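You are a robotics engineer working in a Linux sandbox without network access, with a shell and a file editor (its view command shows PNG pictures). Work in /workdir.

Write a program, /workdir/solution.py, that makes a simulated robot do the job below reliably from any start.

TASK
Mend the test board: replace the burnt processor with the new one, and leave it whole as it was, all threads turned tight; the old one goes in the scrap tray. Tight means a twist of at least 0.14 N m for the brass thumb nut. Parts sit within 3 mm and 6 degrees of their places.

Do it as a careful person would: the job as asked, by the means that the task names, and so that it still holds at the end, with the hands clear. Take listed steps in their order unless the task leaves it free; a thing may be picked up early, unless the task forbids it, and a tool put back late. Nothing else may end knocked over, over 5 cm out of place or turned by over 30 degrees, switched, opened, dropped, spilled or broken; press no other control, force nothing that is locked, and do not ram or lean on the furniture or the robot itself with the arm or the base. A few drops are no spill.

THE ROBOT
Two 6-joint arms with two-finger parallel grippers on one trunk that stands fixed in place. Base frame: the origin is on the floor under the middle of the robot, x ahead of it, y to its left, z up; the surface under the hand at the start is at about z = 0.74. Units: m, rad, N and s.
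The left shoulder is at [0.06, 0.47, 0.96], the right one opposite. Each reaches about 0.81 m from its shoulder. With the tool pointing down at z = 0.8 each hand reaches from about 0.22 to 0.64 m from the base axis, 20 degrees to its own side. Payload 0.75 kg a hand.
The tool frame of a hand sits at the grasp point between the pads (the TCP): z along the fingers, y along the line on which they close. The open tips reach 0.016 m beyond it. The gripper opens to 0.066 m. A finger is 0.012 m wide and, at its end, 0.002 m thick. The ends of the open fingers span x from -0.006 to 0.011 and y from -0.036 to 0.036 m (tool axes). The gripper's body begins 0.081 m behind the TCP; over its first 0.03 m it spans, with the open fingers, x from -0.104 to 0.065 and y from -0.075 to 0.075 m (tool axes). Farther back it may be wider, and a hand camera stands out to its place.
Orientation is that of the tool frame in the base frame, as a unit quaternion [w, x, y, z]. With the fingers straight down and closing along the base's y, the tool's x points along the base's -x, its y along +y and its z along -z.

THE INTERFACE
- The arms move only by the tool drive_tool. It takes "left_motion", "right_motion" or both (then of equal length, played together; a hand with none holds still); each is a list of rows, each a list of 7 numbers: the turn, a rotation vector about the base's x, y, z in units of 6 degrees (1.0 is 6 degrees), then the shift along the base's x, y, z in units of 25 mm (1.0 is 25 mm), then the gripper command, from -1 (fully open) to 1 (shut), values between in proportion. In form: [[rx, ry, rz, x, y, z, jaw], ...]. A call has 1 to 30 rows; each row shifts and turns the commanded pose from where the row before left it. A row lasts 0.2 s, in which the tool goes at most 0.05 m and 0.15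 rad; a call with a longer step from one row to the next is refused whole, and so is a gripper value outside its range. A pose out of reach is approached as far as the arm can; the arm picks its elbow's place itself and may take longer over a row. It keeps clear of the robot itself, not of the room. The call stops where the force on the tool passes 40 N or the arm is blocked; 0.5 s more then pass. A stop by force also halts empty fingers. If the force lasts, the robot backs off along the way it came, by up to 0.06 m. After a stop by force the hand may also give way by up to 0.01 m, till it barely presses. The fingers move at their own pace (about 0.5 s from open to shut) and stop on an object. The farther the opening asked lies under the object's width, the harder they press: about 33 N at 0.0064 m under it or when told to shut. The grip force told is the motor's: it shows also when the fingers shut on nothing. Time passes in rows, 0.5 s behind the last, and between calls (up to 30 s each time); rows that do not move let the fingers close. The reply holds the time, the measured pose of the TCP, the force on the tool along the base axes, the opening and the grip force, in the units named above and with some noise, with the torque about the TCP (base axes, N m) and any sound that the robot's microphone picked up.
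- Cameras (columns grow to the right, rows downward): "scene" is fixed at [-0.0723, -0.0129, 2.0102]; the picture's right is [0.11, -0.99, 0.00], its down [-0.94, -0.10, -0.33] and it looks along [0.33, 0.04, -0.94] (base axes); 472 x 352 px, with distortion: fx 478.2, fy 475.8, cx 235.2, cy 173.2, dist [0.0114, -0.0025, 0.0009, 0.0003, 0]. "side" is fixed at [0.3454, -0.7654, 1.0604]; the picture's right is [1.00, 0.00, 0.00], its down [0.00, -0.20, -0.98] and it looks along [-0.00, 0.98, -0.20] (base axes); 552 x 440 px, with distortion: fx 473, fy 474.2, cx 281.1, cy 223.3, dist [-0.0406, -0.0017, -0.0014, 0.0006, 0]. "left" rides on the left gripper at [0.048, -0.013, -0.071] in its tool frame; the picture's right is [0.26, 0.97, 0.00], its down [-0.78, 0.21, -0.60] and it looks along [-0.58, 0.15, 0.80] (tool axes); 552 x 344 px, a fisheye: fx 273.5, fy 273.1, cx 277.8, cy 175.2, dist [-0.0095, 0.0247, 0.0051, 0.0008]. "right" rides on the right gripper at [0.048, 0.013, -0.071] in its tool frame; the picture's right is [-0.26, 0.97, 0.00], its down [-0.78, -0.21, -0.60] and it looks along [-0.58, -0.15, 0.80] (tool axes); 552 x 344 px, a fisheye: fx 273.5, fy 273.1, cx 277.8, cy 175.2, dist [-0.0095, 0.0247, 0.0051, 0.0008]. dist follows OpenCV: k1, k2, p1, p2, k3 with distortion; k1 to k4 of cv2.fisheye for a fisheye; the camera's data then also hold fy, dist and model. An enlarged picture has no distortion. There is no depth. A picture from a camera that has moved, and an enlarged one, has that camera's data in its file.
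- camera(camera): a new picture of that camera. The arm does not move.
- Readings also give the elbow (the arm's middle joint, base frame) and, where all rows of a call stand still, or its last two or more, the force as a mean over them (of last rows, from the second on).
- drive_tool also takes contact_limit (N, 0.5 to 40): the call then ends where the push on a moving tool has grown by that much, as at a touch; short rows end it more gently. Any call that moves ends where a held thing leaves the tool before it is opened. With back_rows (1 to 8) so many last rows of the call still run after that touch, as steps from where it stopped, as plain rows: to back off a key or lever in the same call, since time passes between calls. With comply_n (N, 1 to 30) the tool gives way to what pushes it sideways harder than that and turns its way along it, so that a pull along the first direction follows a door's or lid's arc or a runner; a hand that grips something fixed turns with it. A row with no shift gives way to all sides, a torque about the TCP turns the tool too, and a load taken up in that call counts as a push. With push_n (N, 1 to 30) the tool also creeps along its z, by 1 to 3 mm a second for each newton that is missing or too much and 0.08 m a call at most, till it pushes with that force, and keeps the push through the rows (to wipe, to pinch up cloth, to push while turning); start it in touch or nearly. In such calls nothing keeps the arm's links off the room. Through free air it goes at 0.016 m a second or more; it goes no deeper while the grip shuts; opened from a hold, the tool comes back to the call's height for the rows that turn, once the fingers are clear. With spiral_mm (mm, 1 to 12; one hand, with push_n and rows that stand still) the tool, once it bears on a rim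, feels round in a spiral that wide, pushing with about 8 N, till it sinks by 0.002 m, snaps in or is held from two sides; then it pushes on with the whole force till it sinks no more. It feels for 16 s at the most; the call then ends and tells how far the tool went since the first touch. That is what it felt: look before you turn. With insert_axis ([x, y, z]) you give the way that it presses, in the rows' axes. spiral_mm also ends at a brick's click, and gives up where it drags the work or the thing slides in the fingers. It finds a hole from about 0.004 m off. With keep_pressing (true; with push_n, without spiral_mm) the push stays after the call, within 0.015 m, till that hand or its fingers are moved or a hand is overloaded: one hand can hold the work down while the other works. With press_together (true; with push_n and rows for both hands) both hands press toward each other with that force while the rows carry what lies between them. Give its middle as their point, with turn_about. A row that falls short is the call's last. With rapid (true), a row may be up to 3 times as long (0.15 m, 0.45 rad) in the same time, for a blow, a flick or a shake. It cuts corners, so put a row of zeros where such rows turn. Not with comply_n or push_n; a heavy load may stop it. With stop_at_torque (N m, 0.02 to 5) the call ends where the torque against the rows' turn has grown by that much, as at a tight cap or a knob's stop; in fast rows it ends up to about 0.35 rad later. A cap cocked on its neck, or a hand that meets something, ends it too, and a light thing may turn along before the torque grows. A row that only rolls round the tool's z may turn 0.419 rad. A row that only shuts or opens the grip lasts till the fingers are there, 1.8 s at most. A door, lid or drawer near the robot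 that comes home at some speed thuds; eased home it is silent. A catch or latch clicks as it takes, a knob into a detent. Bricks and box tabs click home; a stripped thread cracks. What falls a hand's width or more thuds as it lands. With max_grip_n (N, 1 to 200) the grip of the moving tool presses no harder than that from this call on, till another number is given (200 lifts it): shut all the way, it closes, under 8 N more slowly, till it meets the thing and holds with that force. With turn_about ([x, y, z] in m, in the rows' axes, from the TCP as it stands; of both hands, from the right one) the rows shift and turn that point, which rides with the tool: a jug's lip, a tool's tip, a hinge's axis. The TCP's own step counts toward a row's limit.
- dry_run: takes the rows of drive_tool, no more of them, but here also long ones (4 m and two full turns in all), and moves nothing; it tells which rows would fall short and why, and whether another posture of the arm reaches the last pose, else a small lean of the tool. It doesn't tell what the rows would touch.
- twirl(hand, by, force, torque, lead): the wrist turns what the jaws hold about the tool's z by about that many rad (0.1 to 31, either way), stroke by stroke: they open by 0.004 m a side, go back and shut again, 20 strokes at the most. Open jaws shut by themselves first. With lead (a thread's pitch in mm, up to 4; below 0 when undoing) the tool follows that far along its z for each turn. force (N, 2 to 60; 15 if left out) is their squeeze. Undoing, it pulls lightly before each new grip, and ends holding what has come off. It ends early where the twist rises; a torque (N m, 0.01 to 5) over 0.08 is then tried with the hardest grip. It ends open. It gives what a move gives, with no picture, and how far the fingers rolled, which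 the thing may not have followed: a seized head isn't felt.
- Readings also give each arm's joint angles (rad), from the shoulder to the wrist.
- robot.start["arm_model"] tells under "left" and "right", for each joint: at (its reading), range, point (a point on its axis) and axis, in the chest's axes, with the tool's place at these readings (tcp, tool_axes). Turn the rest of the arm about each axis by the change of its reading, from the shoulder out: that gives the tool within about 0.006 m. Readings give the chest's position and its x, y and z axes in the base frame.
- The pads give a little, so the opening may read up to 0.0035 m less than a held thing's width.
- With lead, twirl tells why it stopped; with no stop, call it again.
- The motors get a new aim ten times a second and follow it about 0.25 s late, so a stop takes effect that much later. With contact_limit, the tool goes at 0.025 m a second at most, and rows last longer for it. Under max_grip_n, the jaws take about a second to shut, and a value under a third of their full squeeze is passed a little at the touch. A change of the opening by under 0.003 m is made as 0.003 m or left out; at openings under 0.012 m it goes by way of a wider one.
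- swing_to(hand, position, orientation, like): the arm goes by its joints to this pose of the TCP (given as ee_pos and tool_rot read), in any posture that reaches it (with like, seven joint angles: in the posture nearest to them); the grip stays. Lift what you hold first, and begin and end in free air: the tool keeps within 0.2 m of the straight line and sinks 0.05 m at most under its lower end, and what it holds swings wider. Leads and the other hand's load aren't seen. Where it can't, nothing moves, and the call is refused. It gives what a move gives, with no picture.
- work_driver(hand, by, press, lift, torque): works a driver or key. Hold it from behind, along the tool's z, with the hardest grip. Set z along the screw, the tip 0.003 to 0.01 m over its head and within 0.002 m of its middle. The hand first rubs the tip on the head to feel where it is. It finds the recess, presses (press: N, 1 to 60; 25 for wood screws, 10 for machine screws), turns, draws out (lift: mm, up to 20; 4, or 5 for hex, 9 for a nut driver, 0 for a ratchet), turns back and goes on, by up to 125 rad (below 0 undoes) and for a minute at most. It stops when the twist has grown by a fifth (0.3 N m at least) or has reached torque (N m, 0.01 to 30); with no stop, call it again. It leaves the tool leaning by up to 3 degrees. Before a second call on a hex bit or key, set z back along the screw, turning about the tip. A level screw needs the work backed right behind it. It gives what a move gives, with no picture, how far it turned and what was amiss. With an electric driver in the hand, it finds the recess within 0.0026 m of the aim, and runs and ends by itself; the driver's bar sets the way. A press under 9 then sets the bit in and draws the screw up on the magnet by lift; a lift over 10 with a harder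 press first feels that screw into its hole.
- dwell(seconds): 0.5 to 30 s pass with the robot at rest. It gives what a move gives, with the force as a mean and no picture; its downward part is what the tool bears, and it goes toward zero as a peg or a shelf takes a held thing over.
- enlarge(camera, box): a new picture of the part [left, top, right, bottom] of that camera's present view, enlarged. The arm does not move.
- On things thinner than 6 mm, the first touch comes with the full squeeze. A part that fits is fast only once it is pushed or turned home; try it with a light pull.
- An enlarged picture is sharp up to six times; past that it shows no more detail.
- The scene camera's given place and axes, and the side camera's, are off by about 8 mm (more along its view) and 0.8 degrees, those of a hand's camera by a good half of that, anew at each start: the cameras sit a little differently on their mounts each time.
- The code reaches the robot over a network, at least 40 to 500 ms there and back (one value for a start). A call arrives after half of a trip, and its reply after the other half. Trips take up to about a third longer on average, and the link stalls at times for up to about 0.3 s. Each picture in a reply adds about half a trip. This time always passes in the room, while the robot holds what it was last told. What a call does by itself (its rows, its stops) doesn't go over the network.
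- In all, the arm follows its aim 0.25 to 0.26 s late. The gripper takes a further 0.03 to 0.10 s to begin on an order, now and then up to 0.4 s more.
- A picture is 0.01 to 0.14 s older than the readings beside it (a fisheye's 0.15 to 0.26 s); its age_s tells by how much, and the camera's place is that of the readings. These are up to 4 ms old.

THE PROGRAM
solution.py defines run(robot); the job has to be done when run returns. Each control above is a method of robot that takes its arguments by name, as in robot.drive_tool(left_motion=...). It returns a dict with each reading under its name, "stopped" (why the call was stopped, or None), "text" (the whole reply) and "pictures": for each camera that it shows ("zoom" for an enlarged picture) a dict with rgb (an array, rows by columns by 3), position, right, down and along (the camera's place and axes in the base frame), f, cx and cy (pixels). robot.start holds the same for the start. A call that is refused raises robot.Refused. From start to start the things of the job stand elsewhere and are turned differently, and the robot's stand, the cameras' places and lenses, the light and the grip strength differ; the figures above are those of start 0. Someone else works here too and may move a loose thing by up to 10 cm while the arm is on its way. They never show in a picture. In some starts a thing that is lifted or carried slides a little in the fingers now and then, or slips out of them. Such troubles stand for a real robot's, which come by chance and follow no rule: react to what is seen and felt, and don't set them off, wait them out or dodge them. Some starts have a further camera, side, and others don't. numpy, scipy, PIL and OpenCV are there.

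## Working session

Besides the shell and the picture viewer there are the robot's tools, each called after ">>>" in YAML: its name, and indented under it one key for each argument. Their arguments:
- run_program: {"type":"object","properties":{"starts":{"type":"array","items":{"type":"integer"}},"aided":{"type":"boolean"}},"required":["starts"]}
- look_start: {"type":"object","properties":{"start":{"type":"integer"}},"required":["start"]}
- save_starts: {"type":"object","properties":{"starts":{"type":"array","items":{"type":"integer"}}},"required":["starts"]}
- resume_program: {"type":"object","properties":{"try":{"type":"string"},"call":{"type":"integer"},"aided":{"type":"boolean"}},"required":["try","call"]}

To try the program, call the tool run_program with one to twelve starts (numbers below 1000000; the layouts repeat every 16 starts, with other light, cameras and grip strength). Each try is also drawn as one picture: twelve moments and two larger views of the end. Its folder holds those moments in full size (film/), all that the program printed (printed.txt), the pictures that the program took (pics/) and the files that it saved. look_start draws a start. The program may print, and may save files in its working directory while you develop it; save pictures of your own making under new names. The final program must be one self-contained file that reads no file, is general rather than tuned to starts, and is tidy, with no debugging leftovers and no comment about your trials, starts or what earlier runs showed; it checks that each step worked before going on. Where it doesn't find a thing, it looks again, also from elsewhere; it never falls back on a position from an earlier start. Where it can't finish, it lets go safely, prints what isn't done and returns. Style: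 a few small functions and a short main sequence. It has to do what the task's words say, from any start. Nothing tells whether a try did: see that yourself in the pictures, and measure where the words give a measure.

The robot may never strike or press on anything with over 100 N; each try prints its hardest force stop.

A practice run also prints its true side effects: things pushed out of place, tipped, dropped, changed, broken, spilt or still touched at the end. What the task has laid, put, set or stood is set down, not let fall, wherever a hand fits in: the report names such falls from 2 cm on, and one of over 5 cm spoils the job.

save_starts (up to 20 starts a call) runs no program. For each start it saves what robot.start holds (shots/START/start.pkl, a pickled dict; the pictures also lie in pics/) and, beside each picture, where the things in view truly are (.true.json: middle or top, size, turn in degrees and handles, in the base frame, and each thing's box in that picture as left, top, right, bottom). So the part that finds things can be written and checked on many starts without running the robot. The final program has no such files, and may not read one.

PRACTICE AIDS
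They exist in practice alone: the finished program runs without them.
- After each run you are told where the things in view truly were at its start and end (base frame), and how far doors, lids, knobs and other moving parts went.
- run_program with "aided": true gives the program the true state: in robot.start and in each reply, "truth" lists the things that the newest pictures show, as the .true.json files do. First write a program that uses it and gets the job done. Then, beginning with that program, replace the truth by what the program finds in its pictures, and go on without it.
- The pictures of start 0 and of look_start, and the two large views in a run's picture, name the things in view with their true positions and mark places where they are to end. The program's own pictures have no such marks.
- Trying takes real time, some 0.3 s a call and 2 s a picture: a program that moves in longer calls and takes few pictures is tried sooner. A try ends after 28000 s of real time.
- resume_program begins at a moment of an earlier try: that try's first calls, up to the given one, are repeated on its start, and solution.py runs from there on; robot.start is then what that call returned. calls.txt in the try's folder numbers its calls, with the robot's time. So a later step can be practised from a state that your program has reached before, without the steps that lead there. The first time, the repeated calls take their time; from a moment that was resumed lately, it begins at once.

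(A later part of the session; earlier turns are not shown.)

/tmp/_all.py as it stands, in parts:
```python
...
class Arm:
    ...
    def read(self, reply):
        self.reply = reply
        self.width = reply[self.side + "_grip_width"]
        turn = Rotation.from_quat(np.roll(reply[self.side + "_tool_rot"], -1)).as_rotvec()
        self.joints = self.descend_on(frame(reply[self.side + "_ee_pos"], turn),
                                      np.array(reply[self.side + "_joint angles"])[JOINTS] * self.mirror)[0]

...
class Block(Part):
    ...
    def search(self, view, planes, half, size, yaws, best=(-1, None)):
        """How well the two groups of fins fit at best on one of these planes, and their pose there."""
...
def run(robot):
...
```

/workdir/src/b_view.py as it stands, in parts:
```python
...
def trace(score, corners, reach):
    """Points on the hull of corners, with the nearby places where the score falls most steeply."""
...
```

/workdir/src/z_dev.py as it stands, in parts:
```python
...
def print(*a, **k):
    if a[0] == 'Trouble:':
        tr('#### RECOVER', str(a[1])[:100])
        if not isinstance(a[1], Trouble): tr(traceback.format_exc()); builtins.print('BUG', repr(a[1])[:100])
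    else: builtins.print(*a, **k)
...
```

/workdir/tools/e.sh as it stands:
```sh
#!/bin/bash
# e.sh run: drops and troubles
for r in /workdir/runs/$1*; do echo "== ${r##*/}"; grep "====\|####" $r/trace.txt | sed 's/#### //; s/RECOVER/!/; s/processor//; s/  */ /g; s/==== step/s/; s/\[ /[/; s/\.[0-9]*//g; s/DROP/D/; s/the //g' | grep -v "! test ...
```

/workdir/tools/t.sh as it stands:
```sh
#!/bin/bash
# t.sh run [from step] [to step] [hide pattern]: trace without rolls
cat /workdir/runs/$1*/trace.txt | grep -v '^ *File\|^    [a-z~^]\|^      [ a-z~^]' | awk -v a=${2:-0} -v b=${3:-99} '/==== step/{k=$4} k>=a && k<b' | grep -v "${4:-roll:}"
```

>>> run_program:
  starts: [334,335,242,287,329,268,337,352,274,298]
  aided: true

```text
start 334: the program ran to its end; ended at 1368 s after 1225 calls; force stops 0; side effects: none; picture: runs/066_start334/film.png
truly, at the start (base frame, m): new processor middle [0.293, -0.105, 0.755], turned -56.0 degrees; finned aluminium block middle [0.412, 0.112, 0.78], turned -90.0 degrees; black clamp bar middle [0.412, 0.112, 0.773], turned -90.0 degrees; brass thumb nut middle [0.412, 0.172, 0.788], turned -90.0 degrees; brass thumb nut middle [0.412, 0.052, 0.788], turned -90.0 degrees; rig scrap top [0.437, -0.088, 0.744], turned -90.0 degrees; pink chip rest middle [0.262, 0.317, 0.746], turned -90.0 degrees; pink chip rest middle [0.293, -0.105, 0.746], turned -56.0 degrees; scrap tray middle [0.437, -0.088, 0.751], turned -90.0 degrees; black blower middle [0.267, -0.265, 0.745], turned -98.0 degrees; disk caddy middle [0.387, -0.263, 0.745], turned -87.0 degrees; test board leaflet middle [0.691, 0.093, 0.873], turned -109.0 degrees; swab tube middle [0.315, 0.507, 0.781], turned -90.0 degrees
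truly, at the end (base frame, m): new processor middle [0.412, 0.112, 0.761], turned -90.0 degrees; finned aluminium block middle [0.412, 0.112, 0.78], turned -90.0 degrees; black clamp bar middle [0.413, 0.112, 0.774], turned -90.0 degrees; brass thumb nut middle [0.412, 0.172, 0.789], turned 73.0 degrees; brass thumb nut middle [0.412, 0.052, 0.788], turned -105.0 degrees; burnt processor middle [0.431, -0.083, 0.746], turned -88.0 degrees; rig scrap top [0.437, -0.088, 0.744], turned -90.0 degrees; swab tube middle [0.315, 0.507, 0.781], turned -90.0 degrees; yellow dusting brush middle [0.315, 0.62, 0.785], turned -90.0 degrees; green swab lid middle [0.315, 0.563, 0.748], turned -90.0 degrees; blue main board middle [0.327, -0.41, 0.748], turned -88.0 degrees; orange spray cap middle [0.315, 0.675, 0.752], turned -90.0 degrees; blue spray bottle middle [0.315, 0.735, 0.793], turned -90.0 degrees; pink chip rest middle [0.262, 0.317, 0.746], turned -90.0 degrees; pink cooler rest middle [0.497, -0.36, 0.748], turned -90.0 degrees; black blower middle [0.267, -0.265, 0.745], turned -98.0 degrees
DONE

start 335: the program ran to its end; ended at 1252 s after 1052 calls; force stops 0; side effects: none; picture: runs/066_start335/film.png
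truly, at the start (base frame, m): new processor middle [0.283, -0.02, 0.755], turned -110.0 degrees; finned aluminium block middle [0.362, 0.212, 0.78], turned -90.0 degrees; black clamp bar middle [0.362, 0.212, 0.773], turned -90.0 degrees; brass thumb nut middle [0.362, 0.272, 0.788], turned -90.0 degrees; brass thumb nut middle [0.362, 0.152, 0.788], turned -90.0 degrees; rig scrap top [0.387, 0.012, 0.744], turned -90.0 degrees; scrap tray middle [0.387, 0.012, 0.751], turned -90.0 degrees; pink chip rest middle [0.283, -0.02, 0.746], turned -110.0 degrees; disk caddy middle [0.337, -0.163, 0.745], turned -87.0 degrees; black blower middle [0.217, -0.165, 0.745], turned -98.0 degrees; copper heat pipe middle [0.447, -0.258, 0.753], turned -90.0 degrees; pink chip rest middle [0.212, 0.417, 0.746], turned -90.0 degrees; pink cooler rest middle [0.447, -0.26, 0.748], turned -90.0 degrees; test board leaflet middle [0.665, 0.196, 0.873], turned -86.0 degrees; swab tube middle [0.265, 0.607, 0.781], turned -90.0 degrees; blue main board middle [0.277, -0.31, 0.748], turned -88.0 degrees
truly, at the end (base frame, m): new processor middle [0.362, 0.212, 0.761], turned -90.0 degrees; finned aluminium block middle [0.362, 0.212, 0.78], turned -90.0 degrees; black clamp bar middle [0.363, 0.211, 0.774], turned -90.0 degrees; brass thumb nut middle [0.362, 0.272, 0.789], turned 47.0 degrees; brass thumb nut middle [0.362, 0.152, 0.788], turned -77.0 degrees; burnt processor middle [0.375, 0.023, 0.746], turned -87.0 degrees; rig scrap top [0.387, 0.012, 0.744], turned -90.0 degrees; swab tube middle [0.265, 0.607, 0.781], turned -90.0 degrees; pink chip rest middle [0.212, 0.417, 0.746], turned -90.0 degrees; green swab lid middle [0.265, 0.663, 0.748], turned -90.0 degrees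; yellow dusting brush middle [0.265, 0.72, 0.785], turned -90.0 degrees; blue main board middle [0.277, -0.31, 0.748], turned -88.0 degrees; orange spray cap middle [0.265, 0.775, 0.752], turned -90.0 degrees; blue spray bottle middle [0.265, 0.835, 0.793], turned -90.0 degrees; right lid hinge middle [0.547, -0.365, 0.766], turned -85.0 degrees; white cleaning caddy middle [0.45, 0.74, 0.754], turned -90.0 degrees
DONE

start 242: the program ran to its end; ended at 1456 s after 1170 calls; force stops 0; side effects: none; picture: runs/066_start242/film.png
truly, at the start (base frame, m): new processor middle [0.342, 0.041, 0.755], turned -93.0 degrees; finned aluminium block middle [0.462, 0.212, 0.78], turned -90.0 degrees; black clamp bar middle [0.462, 0.212, 0.773], turned -90.0 degrees; brass thumb nut middle [0.462, 0.272, 0.788], turned -90.0 degrees; brass thumb nut middle [0.462, 0.152, 0.788], turned -90.0 degrees; rig scrap top [0.487, 0.012, 0.744], turned -90.0 degrees; pink chip rest middle [0.342, 0.041, 0.746], turned -93.0 degrees; scrap tray middle [0.487, 0.012, 0.751], turned -90.0 degrees; black blower middle [0.317, -0.165, 0.745], turned -98.0 degrees; disk caddy middle [0.437, -0.163, 0.745], turned -87.0 degrees; pink chip rest middle [0.312, 0.417, 0.746], turned -90.0 degrees; copper heat pipe middle [0.547, -0.258, 0.753], turned -90.0 degrees; swab tube middle [0.365, 0.607, 0.781], turned -90.0 degrees; blue main board middle [0.377, -0.31, 0.748], turned -88.0 degrees; pink cooler rest middle [0.547, -0.26, 0.748], turned -90.0 degrees; test board leaflet middle [0.691, 0.194, 0.873], turned -91.0 degrees
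truly, at the end (base frame, m): new processor middle [0.462, 0.212, 0.761], turned -90.0 degrees; finned aluminium block middle [0.462, 0.212, 0.78], turned -90.0 degrees; black clamp bar middle [0.463, 0.212, 0.773], turned -90.0 degrees; brass thumb nut middle [0.462, 0.272, 0.789], turned -20.0 degrees; brass thumb nut middle [0.462, 0.152, 0.788], turned -52.0 degrees; burnt processor middle [0.48, 0.019, 0.746], turned -91.0 degrees; rig scrap top [0.487, 0.012, 0.744], turned -90.0 degrees; swab tube middle [0.365, 0.607, 0.781], turned -90.0 degrees; pink chip rest middle [0.312, 0.417, 0.746], turned -90.0 degrees; green swab lid middle [0.365, 0.663, 0.748], turned -90.0 degrees; yellow dusting brush middle [0.365, 0.72, 0.785], turned -90.0 degrees; blue main board middle [0.377, -0.31, 0.748], turned -88.0 degrees; orange spray cap middle [0.365, 0.775, 0.752], turned -90.0 degrees; blue spray bottle middle [0.365, 0.835, 0.793], turned -90.0 degrees; black blower middle [0.317, -0.165, 0.745], turned -98.0 degrees
DONE

start 287: the program ran to its end; ended at 1362 s after 1088 calls; force stops 0; side effects: none; picture: runs/066_start287/film.png
truly, at the start (base frame, m): new processor middle [0.283, -0.02, 0.755], turned -110.0 degrees; finned aluminium block middle [0.362, 0.212, 0.78], turned -90.0 degrees; black clamp bar middle [0.362, 0.212, 0.773], turned -90.0 degrees; brass thumb nut middle [0.362, 0.272, 0.788], turned -90.0 degrees; brass thumb nut middle [0.362, 0.152, 0.788], turned -90.0 degrees; rig scrap top [0.387, 0.012, 0.744], turned -90.0 degrees; pink chip rest middle [0.283, -0.02, 0.746], turned -110.0 degrees; scrap tray middle [0.387, 0.012, 0.751], turned -90.0 degrees; disk caddy middle [0.337, -0.163,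 0.745], turned -87.0 degrees; black blower middle [0.217, -0.165, 0.745], turned -98.0 degrees; pink chip rest middle [0.212, 0.417, 0.746], turned -90.0 degrees; copper heat pipe middle [0.447, -0.258, 0.753], turned -90.0 degrees; swab tube middle [0.265, 0.607, 0.781], turned -90.0 degrees; pink cooler rest middle [0.447, -0.26, 0.748], turned -90.0 degrees; test board leaflet middle [0.665, 0.196, 0.873], turned -86.0 degrees; blue main board middle [0.277, -0.31, 0.748], turned -88.0 degrees
truly, at the end (base frame, m): new processor middle [0.362, 0.212, 0.761], turned -90.0 degrees; finned aluminium block middle [0.362, 0.212, 0.78], turned -90.0 degrees; black clamp bar middle [0.363, 0.211, 0.774], turned -90.0 degrees; brass thumb nut middle [0.362, 0.272, 0.789], turned 47.0 degrees; brass thumb nut middle [0.362, 0.152, 0.788], turned -76.0 degrees; burnt processor middle [0.38, 0.022, 0.746], turned -90.0 degrees; rig scrap top [0.387, 0.012, 0.744], turned -90.0 degrees; swab tube middle [0.265, 0.607, 0.781], turned -90.0 degrees; green swab lid middle [0.265, 0.663, 0.748], turned -90.0 degrees; pink chip rest middle [0.212, 0.417, 0.746], turned -90.0 degrees; yellow dusting brush middle [0.265, 0.72, 0.785], turned -90.0 degrees; blue main board middle [0.277, -0.31, 0.748], turned -88.0 degrees; orange spray cap middle [0.265, 0.775, 0.752], turned -90.0 degrees; blue spray bottle middle [0.265, 0.835, 0.793], turned -90.0 degrees; white cleaning caddy middle [0.45, 0.74, 0.754], turned -90.0 degrees; right lid hinge middle [0.547, -0.365, 0.766], turned -85.0 degrees
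DONE

start 329: the program ran to its end; ended at 1256 s after 1052 calls; force stops 0; side effects: none; picture: runs/066_start329/film.png
truly, at the start (base frame, m): new processor middle [0.297, -0.039, 0.755], turned -92.0 degrees; finned aluminium block middle [0.412, 0.112, 0.78], turned -90.0 degrees; black clamp bar middle [0.412, 0.112, 0.773], turned -90.0 degrees; brass thumb nut middle [0.412, 0.172, 0.788], turned -90.0 degrees; brass thumb nut middle [0.412, 0.052, 0.788], turned -90.0 degrees; rig scrap top [0.424, -0.088, 0.744], turned -56.0 degrees; pink chip rest middle [0.262, 0.317, 0.746], turned -90.0 degrees; pink chip rest middle [0.297, -0.039, 0.746], turned -92.0 degrees; scrap tray middle [0.424, -0.088, 0.751], turned -56.0 degrees; black blower middle [0.267, -0.265, 0.745], turned -98.0 degrees; swab tube middle [0.315, 0.507, 0.781], turned -90.0 degrees; disk caddy middle [0.387, -0.263, 0.745], turned -87.0 degrees; test board leaflet middle [0.679, 0.023, 0.873], turned -96.0 degrees; green swab lid middle [0.315, 0.563, 0.748], turned -90.0 degrees
truly, at the end (base frame, m): new processor middle [0.412, 0.112, 0.761], turned -90.0 degrees; finned aluminium block middle [0.412, 0.112, 0.78], turned -90.0 degrees; black clamp bar middle [0.413, 0.111, 0.774], turned -90.0 degrees; brass thumb nut middle [0.412, 0.172, 0.789], turned 36.0 degrees; brass thumb nut middle [0.412, 0.052, 0.788], turned -63.0 degrees; burnt processor middle [0.421, -0.082, 0.746], turned -56.0 degrees; rig scrap top [0.424, -0.088, 0.744], turned -56.0 degrees; swab tube middle [0.315, 0.507, 0.781], turned -90.0 degrees; yellow dusting brush middle [0.315, 0.62, 0.785], turned -90.0 degrees; green swab lid middle [0.315, 0.563, 0.748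], turned -90.0 degrees; blue main board middle [0.327, -0.41, 0.748], turned -88.0 degrees; orange spray cap middle [0.315, 0.675, 0.752], turned -90.0 degrees; blue spray bottle middle [0.315, 0.735, 0.793], turned -90.0 degrees; pink chip rest middle [0.262, 0.317, 0.746], turned -90.0 degrees; pink cooler rest middle [0.497, -0.36, 0.748], turned -90.0 degrees; black blower middle [0.267, -0.265, 0.745], turned -98.0 degrees
DONE

start 268: the program ran to its end; ended at 1423 s after 1202 calls; force stops 0; side effects: none; picture: runs/066_start268/film.png
truly, at the start (base frame, m): new processor middle [0.323, -0.138, 0.755], turned -119.0 degrees; finned aluminium block middle [0.412, 0.112, 0.78], turned -90.0 degrees; black clamp bar middle [0.412, 0.112, 0.773], turned -90.0 degrees; brass thumb nut middle [0.412, 0.172, 0.788], turned -90.0 degrees; brass thumb nut middle [0.412, 0.052, 0.788], turned -90.0 degrees; rig scrap top [0.437, -0.088, 0.744], turned -90.0 degrees; pink chip rest middle [0.323, -0.138, 0.746], turned -119.0 degrees; black blower middle [0.267, -0.265, 0.745], turned -98.0 degrees; scrap tray middle [0.437, -0.088, 0.751], turned -90.0 degrees; pink chip rest middle [0.262, 0.317, 0.746], turned -90.0 degrees; disk caddy middle [0.387, -0.263, 0.745], turned -87.0 degrees; copper heat pipe middle [0.497, -0.358, 0.753], turned -90.0 degrees; blue main board middle [0.327, -0.41, 0.748], turned -88.0 degrees; swab tube middle [0.315, 0.507, 0.781], turned -90.0 degrees
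truly, at the end (base frame, m): new processor middle [0.412, 0.112, 0.761], turned -90.0 degrees; finned aluminium block middle [0.412, 0.112, 0.78], turned -90.0 degrees; black clamp bar middle [0.413, 0.111, 0.774], turned -90.0 degrees; brass thumb nut middle [0.412, 0.172, 0.789], turned 78.0 degrees; brass thumb nut middle [0.412, 0.052, 0.788], turned -112.0 degrees; burnt processor middle [0.43, -0.082, 0.746], turned -90.0 degrees; rig scrap top [0.436, -0.088, 0.744], turned -90.0 degrees; swab tube middle [0.315, 0.507, 0.781], turned -90.0 degrees; yellow dusting brush middle [0.315, 0.62, 0.785], turned -90.0 degrees; green swab lid middle [0.315, 0.563, 0.748], turned -90.0 degrees; blue main board middle [0.327, -0.41, 0.748], turned -88.0 degrees; orange spray cap middle [0.315, 0.675, 0.752], turned -90.0 degrees; blue spray bottle middle [0.315, 0.735, 0.793], turned -90.0 degrees; pink chip rest middle [0.262, 0.317, 0.746], turned -90.0 degrees; pink cooler rest middle [0.497, -0.36, 0.748], turned -90.0 degrees; white cleaning caddy middle [0.5, 0.64, 0.754], turned -90.0 degrees
DONE

start 337: the program ran to its end; ended at 1274 s after 1088 calls; force stops 0; side effects: none; picture: runs/066_start337/film.png
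truly, at the start (base frame, m): new processor middle [0.31, 0.062, 0.755], turned -91.0 degrees; finned aluminium block middle [0.412, 0.212, 0.78], turned -90.0 degrees; black clamp bar middle [0.412, 0.212, 0.773], turned -90.0 degrees; brass thumb nut middle [0.412, 0.272, 0.788], turned -90.0 degrees; brass thumb nut middle [0.412, 0.152, 0.788], turned -90.0 degrees; rig scrap top [0.424, 0.036, 0.744], turned 24.0 degrees; pink chip rest middle [0.31, 0.062, 0.746], turned -91.0 degrees; scrap tray middle [0.424, 0.036, 0.751], turned 24.0 degrees; black blower middle [0.267, -0.165, 0.745], turned -98.0 degrees; disk caddy middle [0.387, -0.163, 0.745], turned -87.0 degrees; pink chip rest middle [0.262, 0.417, 0.746], turned -90.0 degrees; swab tube middle [0.315, 0.607, 0.781], turned -90.0 degrees; copper heat pipe middle [0.497, -0.258, 0.753], turned -90.0 degrees; green swab lid middle [0.315, 0.663, 0.748], turned -90.0 degrees; test board leaflet middle [0.655, 0.116, 0.873], turned -88.0 degrees; blue main board middle [0.327, -0.31, 0.748], turned -88.0 degrees
truly, at the end (base frame, m): new processor middle [0.412, 0.212, 0.761], turned -90.0 degrees; finned aluminium block middle [0.412, 0.212, 0.78], turned -90.0 degrees; black clamp bar middle [0.413, 0.212, 0.774], turned -90.0 degrees; brass thumb nut middle [0.412, 0.272, 0.789], turned 82.0 degrees; brass thumb nut middle [0.412, 0.152, 0.788], turned -96.0 degrees; burnt processor middle [0.416, 0.043, 0.746], turned -65.0 degrees; rig scrap top [0.424, 0.036, 0.744], turned 24.0 degrees; swab tube middle [0.315, 0.607, 0.781], turned -90.0 degrees; pink chip rest middle [0.262, 0.417, 0.746], turned -90.0 degrees; green swab lid middle [0.315, 0.663, 0.748], turned -90.0 degrees; yellow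 dusting brush middle [0.315, 0.72, 0.785], turned -90.0 degrees; blue main board middle [0.327, -0.31, 0.748], turned -88.0 degrees; orange spray cap middle [0.315, 0.775, 0.752], turned -90.0 degrees; blue spray bottle middle [0.315, 0.835, 0.793], turned -90.0 degrees; white cleaning caddy middle [0.5, 0.74, 0.754], turned -90.0 degrees; right lid hinge middle [0.597, -0.365, 0.766], turned -85.0 degrees
DONE

start 352: the program ran to its end; ended at 1176 s after 1056 calls; force stops 0; side effects: none; picture: runs/066_start352/film.png
truly, at the start (base frame, m): new processor middle [0.267, 0.008, 0.755], turned -86.0 degrees; finned aluminium block middle [0.412, 0.112, 0.78], turned -90.0 degrees; black clamp bar middle [0.412, 0.112, 0.773], turned -90.0 degrees; brass thumb nut middle [0.412, 0.172, 0.788], turned -90.0 degrees; brass thumb nut middle [0.412, 0.052, 0.788], turned -90.0 degrees; rig scrap top [0.437, -0.088, 0.744], turned -90.0 degrees; pink chip rest middle [0.267, 0.008, 0.746], turned -86.0 degrees; scrap tray middle [0.437, -0.088, 0.751], turned -90.0 degrees; black blower middle [0.267, -0.265, 0.745], turned -98.0 degrees; pink chip rest middle [0.262, 0.317, 0.746], turned -90.0 degrees; disk caddy middle [0.387, -0.263, 0.745], turned -87.0 degrees; swab tube middle [0.315, 0.507, 0.781], turned -90.0 degrees; copper heat pipe middle [0.497, -0.358, 0.753], turned -90.0 degrees
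truly, at the end (base frame, m): new processor middle [0.412, 0.112, 0.761], turned -90.0 degrees; finned aluminium block middle [0.412, 0.112, 0.78], turned -90.0 degrees; black clamp bar middle [0.413, 0.111, 0.774], turned -90.0 degrees; brass thumb nut middle [0.412, 0.172, 0.789], turned -36.0 degrees; brass thumb nut middle [0.412, 0.052, 0.788], turned 159.0 degrees; burnt processor middle [0.431, -0.08, 0.746], turned -89.0 degrees; rig scrap top [0.437, -0.088, 0.744], turned -90.0 degrees; swab tube middle [0.315, 0.507, 0.781], turned -90.0 degrees; yellow dusting brush middle [0.315, 0.62, 0.785], turned -90.0 degrees; green swab lid middle [0.315, 0.563, 0.748], turned -90.0 degrees; blue main board middle [0.327, -0.41, 0.748], turned -88.0 degrees; orange spray cap middle [0.315, 0.675, 0.752], turned -90.0 degrees; blue spray bottle middle [0.315, 0.735, 0.793], turned -90.0 degrees; pink chip rest middle [0.262, 0.317, 0.746], turned -90.0 degrees; pink cooler rest middle [0.497, -0.36, 0.748], turned -90.0 degrees; black blower middle [0.267, -0.265, 0.745], turned -98.0 degrees
DONE

start 274: the program ran to its end; ended at 1392 s after 1058 calls; force stops 0; side effects: none; picture: runs/066_start274/film.png
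truly, at the start (base frame, m): new processor middle [0.342, 0.041, 0.755], turned -93.0 degrees; finned aluminium block middle [0.462, 0.212, 0.78], turned -90.0 degrees; black clamp bar middle [0.462, 0.212, 0.773], turned -90.0 degrees; brass thumb nut middle [0.462, 0.272, 0.788], turned -90.0 degrees; brass thumb nut middle [0.462, 0.152, 0.788], turned -90.0 degrees; rig scrap top [0.487, 0.012, 0.744], turned -90.0 degrees; pink chip rest middle [0.342, 0.041, 0.746], turned -93.0 degrees; black blower middle [0.317, -0.165, 0.745], turned -98.0 degrees; disk caddy middle [0.437, -0.163, 0.745], turned -87.0 degrees; scrap tray middle [0.487, 0.012, 0.751], turned -90.0 degrees; pink chip rest middle [0.312, 0.417, 0.746], turned -90.0 degrees; copper heat pipe middle [0.547, -0.258, 0.753], turned -90.0 degrees; blue main board middle [0.377, -0.31, 0.748], turned -88.0 degrees; swab tube middle [0.365, 0.607, 0.781], turned -90.0 degrees; pink cooler rest middle [0.547, -0.26, 0.748], turned -90.0 degrees; test board leaflet middle [0.69, 0.195, 0.873], turned -91.0 degrees
truly, at the end (base frame, m): new processor middle [0.462, 0.212, 0.761], turned -90.0 degrees; finned aluminium block middle [0.462, 0.212, 0.78], turned -90.0 degrees; black clamp bar middle [0.463, 0.212, 0.774], turned -90.0 degrees; brass thumb nut middle [0.462, 0.272, 0.789], turned 0.0 degrees; brass thumb nut middle [0.462, 0.152, 0.788], turned -65.0 degrees; burnt processor middle [0.483, 0.019, 0.746], turned -91.0 degrees; rig scrap top [0.487, 0.012, 0.744], turned -90.0 degrees; swab tube middle [0.365, 0.607, 0.781], turned -90.0 degrees; pink chip rest middle [0.312, 0.417, 0.746], turned -90.0 degrees; green swab lid middle [0.365, 0.663, 0.748], turned -90.0 degrees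; yellow dusting brush middle [0.365, 0.72, 0.785], turned -90.0 degrees; blue main board middle [0.377, -0.31, 0.748], turned -88.0 degrees; orange spray cap middle [0.365, 0.775, 0.752], turned -90.0 degrees; blue spray bottle middle [0.365, 0.835, 0.793], turned -90.0 degrees; black blower middle [0.317, -0.165, 0.745], turned -98.0 degrees
DONE

start 298: the program ran to its end; ended at 1566 s after 1275 calls; force stops 0; side effects: none; picture: runs/066_start298/film.png
truly, at the start (base frame, m): new processor middle [0.315, -0.034, 0.755], turned -96.0 degrees; finned aluminium block middle [0.462, 0.062, 0.78], turned -90.0 degrees; black clamp bar middle [0.462, 0.062, 0.773], turned -90.0 degrees; brass thumb nut middle [0.462, 0.122, 0.788], turned -90.0 degrees; brass thumb nut middle [0.462, 0.002, 0.788], turned -90.0 degrees; rig scrap top [0.487, -0.138, 0.744], turned -90.0 degrees; pink chip rest middle [0.312, 0.267, 0.746], turned -90.0 degrees; pink chip rest middle [0.315, -0.034, 0.746], turned -96.0 degrees; swab tube middle [0.365, 0.457, 0.781], turned -90.0 degrees; test board leaflet middle [0.72, 0.113, 0.873], turned -90.0 degrees; black blower middle [0.317, -0.315, 0.745], turned -98.0 degrees; scrap tray middle [0.487, -0.138, 0.751], turned -90.0 degrees; green swab lid middle [0.365, 0.513, 0.748], turned -90.0 degrees; disk caddy middle [0.437, -0.313, 0.745], turned -87.0 degrees; yellow dusting brush middle [0.365, 0.57, 0.785], turned -90.0 degrees
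truly, at the end (base frame, m): new processor middle [0.462, 0.062, 0.761], turned -89.0 degrees; finned aluminium block middle [0.462, 0.062, 0.78], turned -90.0 degrees; black clamp bar middle [0.463, 0.062, 0.774], turned -90.0 degrees; brass thumb nut middle [0.462, 0.122, 0.789], turned 100.0 degrees; brass thumb nut middle [0.462, 0.002, 0.788], turned -18.0 degrees; burnt processor middle [0.474, -0.146, 0.746], turned -90.0 degrees; rig scrap top [0.487, -0.138, 0.744], turned -90.0 degrees; swab tube middle [0.365, 0.457, 0.781], turned -90.0 degrees; yellow dusting brush middle [0.365, 0.57, 0.785], turned -90.0 degrees; green swab lid middle [0.365, 0.513, 0.748], turned -90.0 degrees; blue main board middle [0.377, -0.46, 0.748], turned -88.0 degrees; orange spray cap middle [0.365, 0.625, 0.752], turned -90.0 degrees; blue spray bottle middle [0.365, 0.685, 0.793], turned -90.0 degrees; black blower middle [0.317, -0.315, 0.745], turned -98.0 degrees; pink chip rest middle [0.312, 0.267, 0.746], turned -90.0 degrees; disk caddy middle [0.437, -0.313, 0.745], turned -87.0 degrees
DONE
```

```bash
cd /workdir; tools/e.sh 066 | grep -v '^$'; cp -r src bak/src_066; tools/t.sh 066_start329 9 13 xxxx | grep -v "sink\|find" | cut -c1-130 | awk '/====/{print; next} /roll:/{r=r" "$4"/"$5"/"$6; next} /regrip/{print r; r=""; printf "%s", $0}' | tail -22 | cut -c1-330
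```

```text
== 066_start242
s4 406 ! stopped in row 12 (left hand): held thing left tool; commanded pose is now measured 
s5 528 ! something is in way at new 
== 066_start268
s4 423 ! stopped in row 5 (left hand): held thing left tool; commanded pose is now measured o+
== 066_start274
== 066_start287
== 066_start298
s7 716 ! left nut does not catch its thread+
== 066_start329
== 066_start334
== 066_start335
== 066_start337
== 066_start352
 872 ==== step 9

 909 regrip: z38.92 lag/8/T0.07 lag/9/T0.07 lag/10/T0.02 lag/13/T0.07 lag/13/T0.05 lag/13/T0.06 lag/16/T0.13 lag/21/T0.17 lag/20/T0.12 lag/23/T0.25 lag/27/T0.23
 928 regrip: z38.28 lag/33/T0.27 lag/37/T0.31
 941 regrip: z38.21 948 ==== step 10
 lag/33/T0.32 lag/40/T0.38
 983 regrip: z39.08 lag/38/T0.26 lag/39/T0.31
 992 regrip: z38.92 998 ==== step 11
 lag/41/T0.34
1032 regrip: z38.50 lag/51/T0.49 lag/24/T0.15 lag/38/T0.31 lag/33/T0.28
1043 regrip: z38.241049 ==== step 12
```

```bash
cd /workdir && tools/t.sh 066_start298 7 8 xxx| awk '$1>=690 && $1<=800' | grep -v "find:\|set_aside" | cut -c1-170 | head -48
```

```text
 694 fit: left nut [-2.4 61.6 55.7] y0.1 t0.3 d[-0.1  0.1  0.2] m0.93 of 1 T:(-3,62,55 y158 t1) (-201,-139,0 y169 t0)
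 694 check_hold: [-1.2  0.1 22.6] tilt [0.9 0.3]
 695 roll: q2.89 lag -9 T0.0 z77.6 w20.3
 700 fit: left nut [-0.4 61.8 52.6] y173.8 t0.8 d[-0.2  0.2 -0.2] m0.98 of 1 T:(0,62,52 y-29 t0) (-201,-139,0 y169 t0)
 700 check_hold: [-1.4  0.1 22.8] tilt [1.6 0.2]
 708 trim: 8 calls, miss [-0.3 -0.  -0.1]
 714 sink: -0.7,0.6,12.2 -0.9,0.6,9.4 -0.9,0.9,7.2 -0.7,0.8,7.1 -0.2,0.1,6.8 0.1,-0.3,6.7 F7.6
 714 lower: l [ 0.7 59.1 67.6] y128.9 t178.4 F[-7.4  7.4  7.6] w20.0 g32.8 off [ 0.1 -0.3  0.7]
 715 roll: q-2.88 lag 17 T-0.01 z67.2 w20.0
 716 comes_off: True l [-2.4 55.3 69.5] y159.6 t178.5 F[ 2.2 -1.7 -7.2] w20.0 g32.9
 716 #### RECOVER the left nut does not catch its thread
 733 sink: -0.6,0.8,37.3 -1.1,1.0,34.8 0.0,-0.9,32.7 -0.7,-0.1,30.7 -0.5,-0.2,29.1 -0.9,0.4,26.7 -0.3,-0.2,24.5 -0.0,-0.2,23.0 1.3,0.5,21.6 2.0,-1.3,19.9 0.3,0.3,17.0 -0.
 750 fit: left nut [-42.4 129.1   0.4] y0.6 t0.5 d[-1.4  1.   0.4] m0.93 of 1 T:(-43,129,0 y-4 t0) (-201,-139,0 y169 t0)
 756 fit: left nut [-42.7 129.3   1. ] y0.8 t0.1 d[-0.3  0.2  0.6] m0.99 of 1 T:(-43,129,0 y-4 t0) (-201,-139,0 y169 t0)
 770 sink: -1.2,0.1,18.3 -1.9,0.5,15.2 -1.0,-0.3,13.2 -0.5,1.1,11.0 -0.8,1.5,7.8 2.0,-1.1,7.3 1.6,-1.3,5.5 -0.2,-0.9,2.6 0.1,-0.1,0.5 F2.2
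 770 lower: l [-42.6 129.2  25. ] y-44.2 t179.1 F[-7.3  6.   2.2] w34.1 g0.1 off [ 0.1 -0.1  0.5]
 771 close_on: l [-42.3 129.1  25. ] y-44.2 t179.2 F[-2.9  2.5  5. ] w20.3 g33.0
 773 fit: left nut [-42.5 129.1  24.9] y0.8 t0.3 d[ 0.4 -0.2 -0.6] m0.96 of 1 T:(-43,129,25 y-4 t0) (-201,-139,0 y169 t0)
 773 check_hold: [-0.4  0.1 24.5] tilt [1.2 0. ]
 780 fit: left nut [-1.  61.2 55.8] y-0.2 t0.2 d[-0.2  0.   0.3] m0.93 of 1 T:(-1,61,55 y-4 t1) (-201,-139,0 y169 t0)
 780 check_hold: [-0.2  0.  24.3] tilt [1.2 0.1]
 781 roll: q2.89 lag -10 T0.04 z80.2 w20.3
 786 fit: left nut [-1.4 60.6 52.7] y174.3 t0.9 d[-0.2  0.2 -0.3] m0.97 of 1 T:(-1,61,52 y170 t0) (-201,-139,0 y169 t0)
 786 check_hold: [-0.5  0.1 24.5] tilt [1.8 0. ]
 798 trim: 12 calls, miss [ 0.4  0.2 -1.9]
```

```bash
cd /workdir && cat > tools/threads.py <<'E'
import glob,re,pickle,sys,numpy as np
class U(pickle.Unpickler):
    def persistent_load(s,i): return None
rows=[]
for f in sorted(sum([glob.glob(f'/workdir/runs/{p}*/trace.txt') for p in sys.argv[1:]],[])):
    L=open(f).read().split('\n'); run=f.split('/')[-2]; log=None
    for i,l in enumerate(L):
        if ' lower: ' in l and ' roll: q-2' in L[i+1] and 'comes_off' in L[i+2]:
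            if log is None: log={e[0]:e for e in pickle.load(open(f.replace('trace.txt','log.pkl'),'rb'))}; o=U(open(f.replace('trace.txt','s1.pkl'),'rb')).load()['origin']
            n=int(l.split()[0]); n2=int(L[i+1].split()[0]); side={'l':'left','r':'right'}[l.split()[2]]
            def nut(k):
                T=[t for t in log[k][3].get('truth',[]) if 'nut' in t['name']]; y=float(re.search(r'\[ *([-\d.]+) +([-\d.]+)',l).group(2)); s=0.06*np.sign(y)
                t=min(T,key=lambda t:abs(t['centre'][1]-o[1]-s)+abs(t['centre'][0]-o[0])); return f"({(t['centre'][0]-o[0])*1e3:.0f},{(t['centre'][1]-o[1]-s)*1e3:.0f},{(t['foot_top_z'][0]-.784)*1e3:.0f} t{t['tilt']})"
            rows.append((('FAIL' if 'True' in L[i+2] else 'ok'),run.replace('_start',':'),n,l.split()[2],re.search(r'off (.*)',l).group(1),log[n][3][side+'_force'][2],log[n2][3][side+'_force'][2],nut(n),nut(n2)))
print(len(rows),sum(r[0]=='FAIL' for r in rows))
for r in sorted(rows)[:int(__import__('os').environ.get('N',40))]: print(*r)
E
N=45 python3 tools/threads.py 066 065 064 055 050 051 052 054
```

```text
70 3
FAIL 065:314 827 l [-0.1  0.4 -6.8] 1.2 0.4 (5,-7,-5 t24) (11,-2,-2 t2)
FAIL 066:298 714 l [ 0.1 -0.3  0.7] 7.6 9.5 (1,-1,-2 t8) (-2,-5,-2 t7)
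FAIL 066:298 804 l [ 0.1 -0.1 -0.3] 8.1 12.3 (2,-1,-3 t7) (2,-1,-3 t7)
ok 050:10 684 l [-0.3 -0.2 -1.5] 13.2 9.8 (0,0,-2 t0) (0,0,-2 t0)
ok 050:10 825 r [0.2 0.  0.2] 9.8 2.0 (0,0,-2 t13) (0,0,-2 t0)
ok 050:13 598 l [ 0.  -0.2 -1.4] 16.0 9.3 (0,0,-2 t0) (0,0,-2 t0)
ok 050:13 730 l [-0.2  0.6 -0.3] 12.0 8.2 (0,1,-2 t5) (0,0,-2 t0)
ok 050:32 751 l [-0.3 -0.5 -0.7] 15.8 10.9 (0,-0,-2 t0) (0,-0,-2 t0)
ok 050:32 915 l [-0.6  0.5  0.3] 7.8 5.5 (0,1,-2 t6) (0,-0,-2 t0)
ok 050:33 612 l [-0.1  0.1 -1.1] 13.0 10.6 (0,0,-2 t0) (0,0,-2 t0)
ok 050:33 761 l [ 0.1 -0.4 -0.4] 12.6 8.4 (0,0,-2 t0) (0,0,-2 t0)
ok 050:34 603 l [-0.5 -0.1 -0.8] 12.1 12.0 (0,0,-2 t0) (0,0,-2 t0)
ok 050:34 756 l [-0.4 -0.1 -0.5] 10.4 8.0 (0,0,-2 t0) (0,0,-2 t0)
ok 050:35 772 l [-0.4  0.  -1.2] 11.8 7.6 (0,-0,-2 t0) (0,-0,-2 t0)
ok 050:35 944 l [-0.4  0.  -1.3] 10.0 8.5 (0,-0,-2 t0) (0,-0,-2 t0)
ok 050:36 660 l [-0.2 -0.  -1.1] 11.6 10.1 (0,-0,-2 t0) (0,-0,-2 t0)
ok 050:38 752 l [-1.2  0.7  0.1] 7.3 5.7 (0,0,-2 t6) (0,0,-2 t0)
ok 050:38 912 r [-0.  -0.5 -1. ] 9.7 9.5 (0,-0,-2 t0) (0,-0,-2 t0)
ok 050:43 683 l [ 0.  -0.6 -0.9] 14.2 7.6 (0,0,-2 t0) (0,0,-2 t0)
ok 050:43 830 r [ 1.   0.5 -1. ] 8.3 5.4 (0,0,-2 t0) (0,0,-2 t0)
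ok 050:7 687 l [-0.2 -0.3 -0.6] 13.9 8.6 (0,0,-2 t0) (0,0,-2 t0)
ok 050:7 849 l [-0.1 -0.2 -1. ] 13.7 6.7 (0,-0,-2 t0) (0,-0,-2 t0)
ok 051:48 1071 l [-0.2 -0.  -1. ] 11.3 10.6 (0,-0,-2 t0) (0,-0,-2 t0)
ok 051:48 1219 l [-0.8  0.1  0.3] 12.6 7.5 (0,-0,-2 t0) (0,-0,-2 t0)
ok 051:49 864 l [ 0.4 -1.3  0.4] 10.8 10.5 (0,0,-2 t0) (0,0,-2 t0)
ok 051:49 1001 l [ 0.1 -0.8  0.1] 11.5 8.7 (0,0,-2 t0) (0,0,-2 t0)
ok 051:54 1101 l [-1.   1.2 -1.2] 15.3 10.7 (0,0,-2 t0) (0,0,-2 t0)
ok 051:54 1239 r [-0.7 -0.6 -1.1] 14.6 11.0 (0,-0,-2 t0) (0,-0,-2 t0)
ok 055:130 918 l [-0.1  0.1 -1.2] 16.1 10.8 (0,0,-2 t0) (0,0,-2 t0)
ok 055:130 1103 l [-0.2 -0.1 -1.1] 14.1 12.2 (0,0,-2 t0) (0,0,-2 t0)
ok 055:131 851 l [-1.   1.  -0.1] 17.9 9.1 (0,-0,-2 t0) (0,-0,-2 t0)
ok 055:131 994 l [-0.6 -0.4 -0.5] 8.7 6.6 (0,-0,-2 t0) (0,-0,-2 t0)
ok 055:134 691 l [-1.1  1.  -0.8] 6.6 8.4 (0,0,-2 t0) (0,0,-2 t0)
ok 055:136 1214 l [ 0.1 -0.1 -0.9] 13.6 6.9 (0,0,-2 t0) (0,0,-2 t0)
ok 055:136 1367 l [-0.6 -0.1 -0.8] 11.2 9.2 (0,-0,-2 t0) (0,-0,-2 t0)
ok 055:138 846 l [ 0.   0.2 -1.1] 7.7 10.6 (0,0,-2 t0) (0,0,-2 t0)
ok 055:138 994 l [ 0.8 -0.9 -2.1] 7.7 -1.9 (0,0,-2 t0) (0,0,-2 t0)
ok 064:273 595 l [ 0.2 -0.1 -1. ] 13.3 9.6 (0,0,-2 t0) (0,0,-2 t0)
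ok 064:273 750 l [-0.5 -0.2 -0.5] 12.3 10.1 (0,0,-2 t0) (0,0,-2 t0)
ok 064:314 684 l [-0.8  1.3 -0.4] 12.0 10.2 (0,0,-2 t0) (0,0,-2 t0)
ok 064:332 674 l [-0.5 -0.6 -1.1] 15.9 7.5 (0,-0,-2 t0) (0,-0,-2 t0)
ok 064:332 1003 l [-0.7 -0.  -0.7] 15.2 10.2 (0,-0,-2 t0) (0,-0,-2 t0)
ok 065:135 628 l [ 0.   0.5 -0.6] 15.1 8.0 (0,0,-2 t0) (0,0,-2 t0)
ok 065:135 770 l [-0.2 -0.2 -0.3] 9.5 8.6 (0,-0,-2 t0) (0,-0,-2 t0)
ok 065:215 664 l [-0.7  0.1 -1.3] 15.5 12.7 (0,0,-2 t0) (0,0,-2 t0)
```

```bash
cd /workdir && cat tools/build.sh && tools/build.sh && wc -l solution.py src/*.py && python3 -c "import ast;ast.parse(open('solution.py').read())" && grep -n "truth\|pickle\|open(" solution.py | head
```

```text
#!/bin/bash
# build.sh [exp file [run step]]
cd /workdir; cat src/[a-y]_*.py > solution.py
if [ -n "$1" ]; then cat src/z_dev.py "$1" >> solution.py; fi
if [ -n "$2" ]; then echo "RESUME = ('/workdir/runs/$2/s$3.pkl', $3)" >> solution.py; grep "==== step $3" runs/$2/trace.txt; fi
python3 -m py_compile solution.py
  1672 solution.py
   137 src/a_base.py
   262 src/b_view.py
   337 src/c_arm.py
   331 src/d_parts.py
   280 src/e_hand.py
   325 src/f_job.py
   117 src/z_dev.py
  3461 total
```

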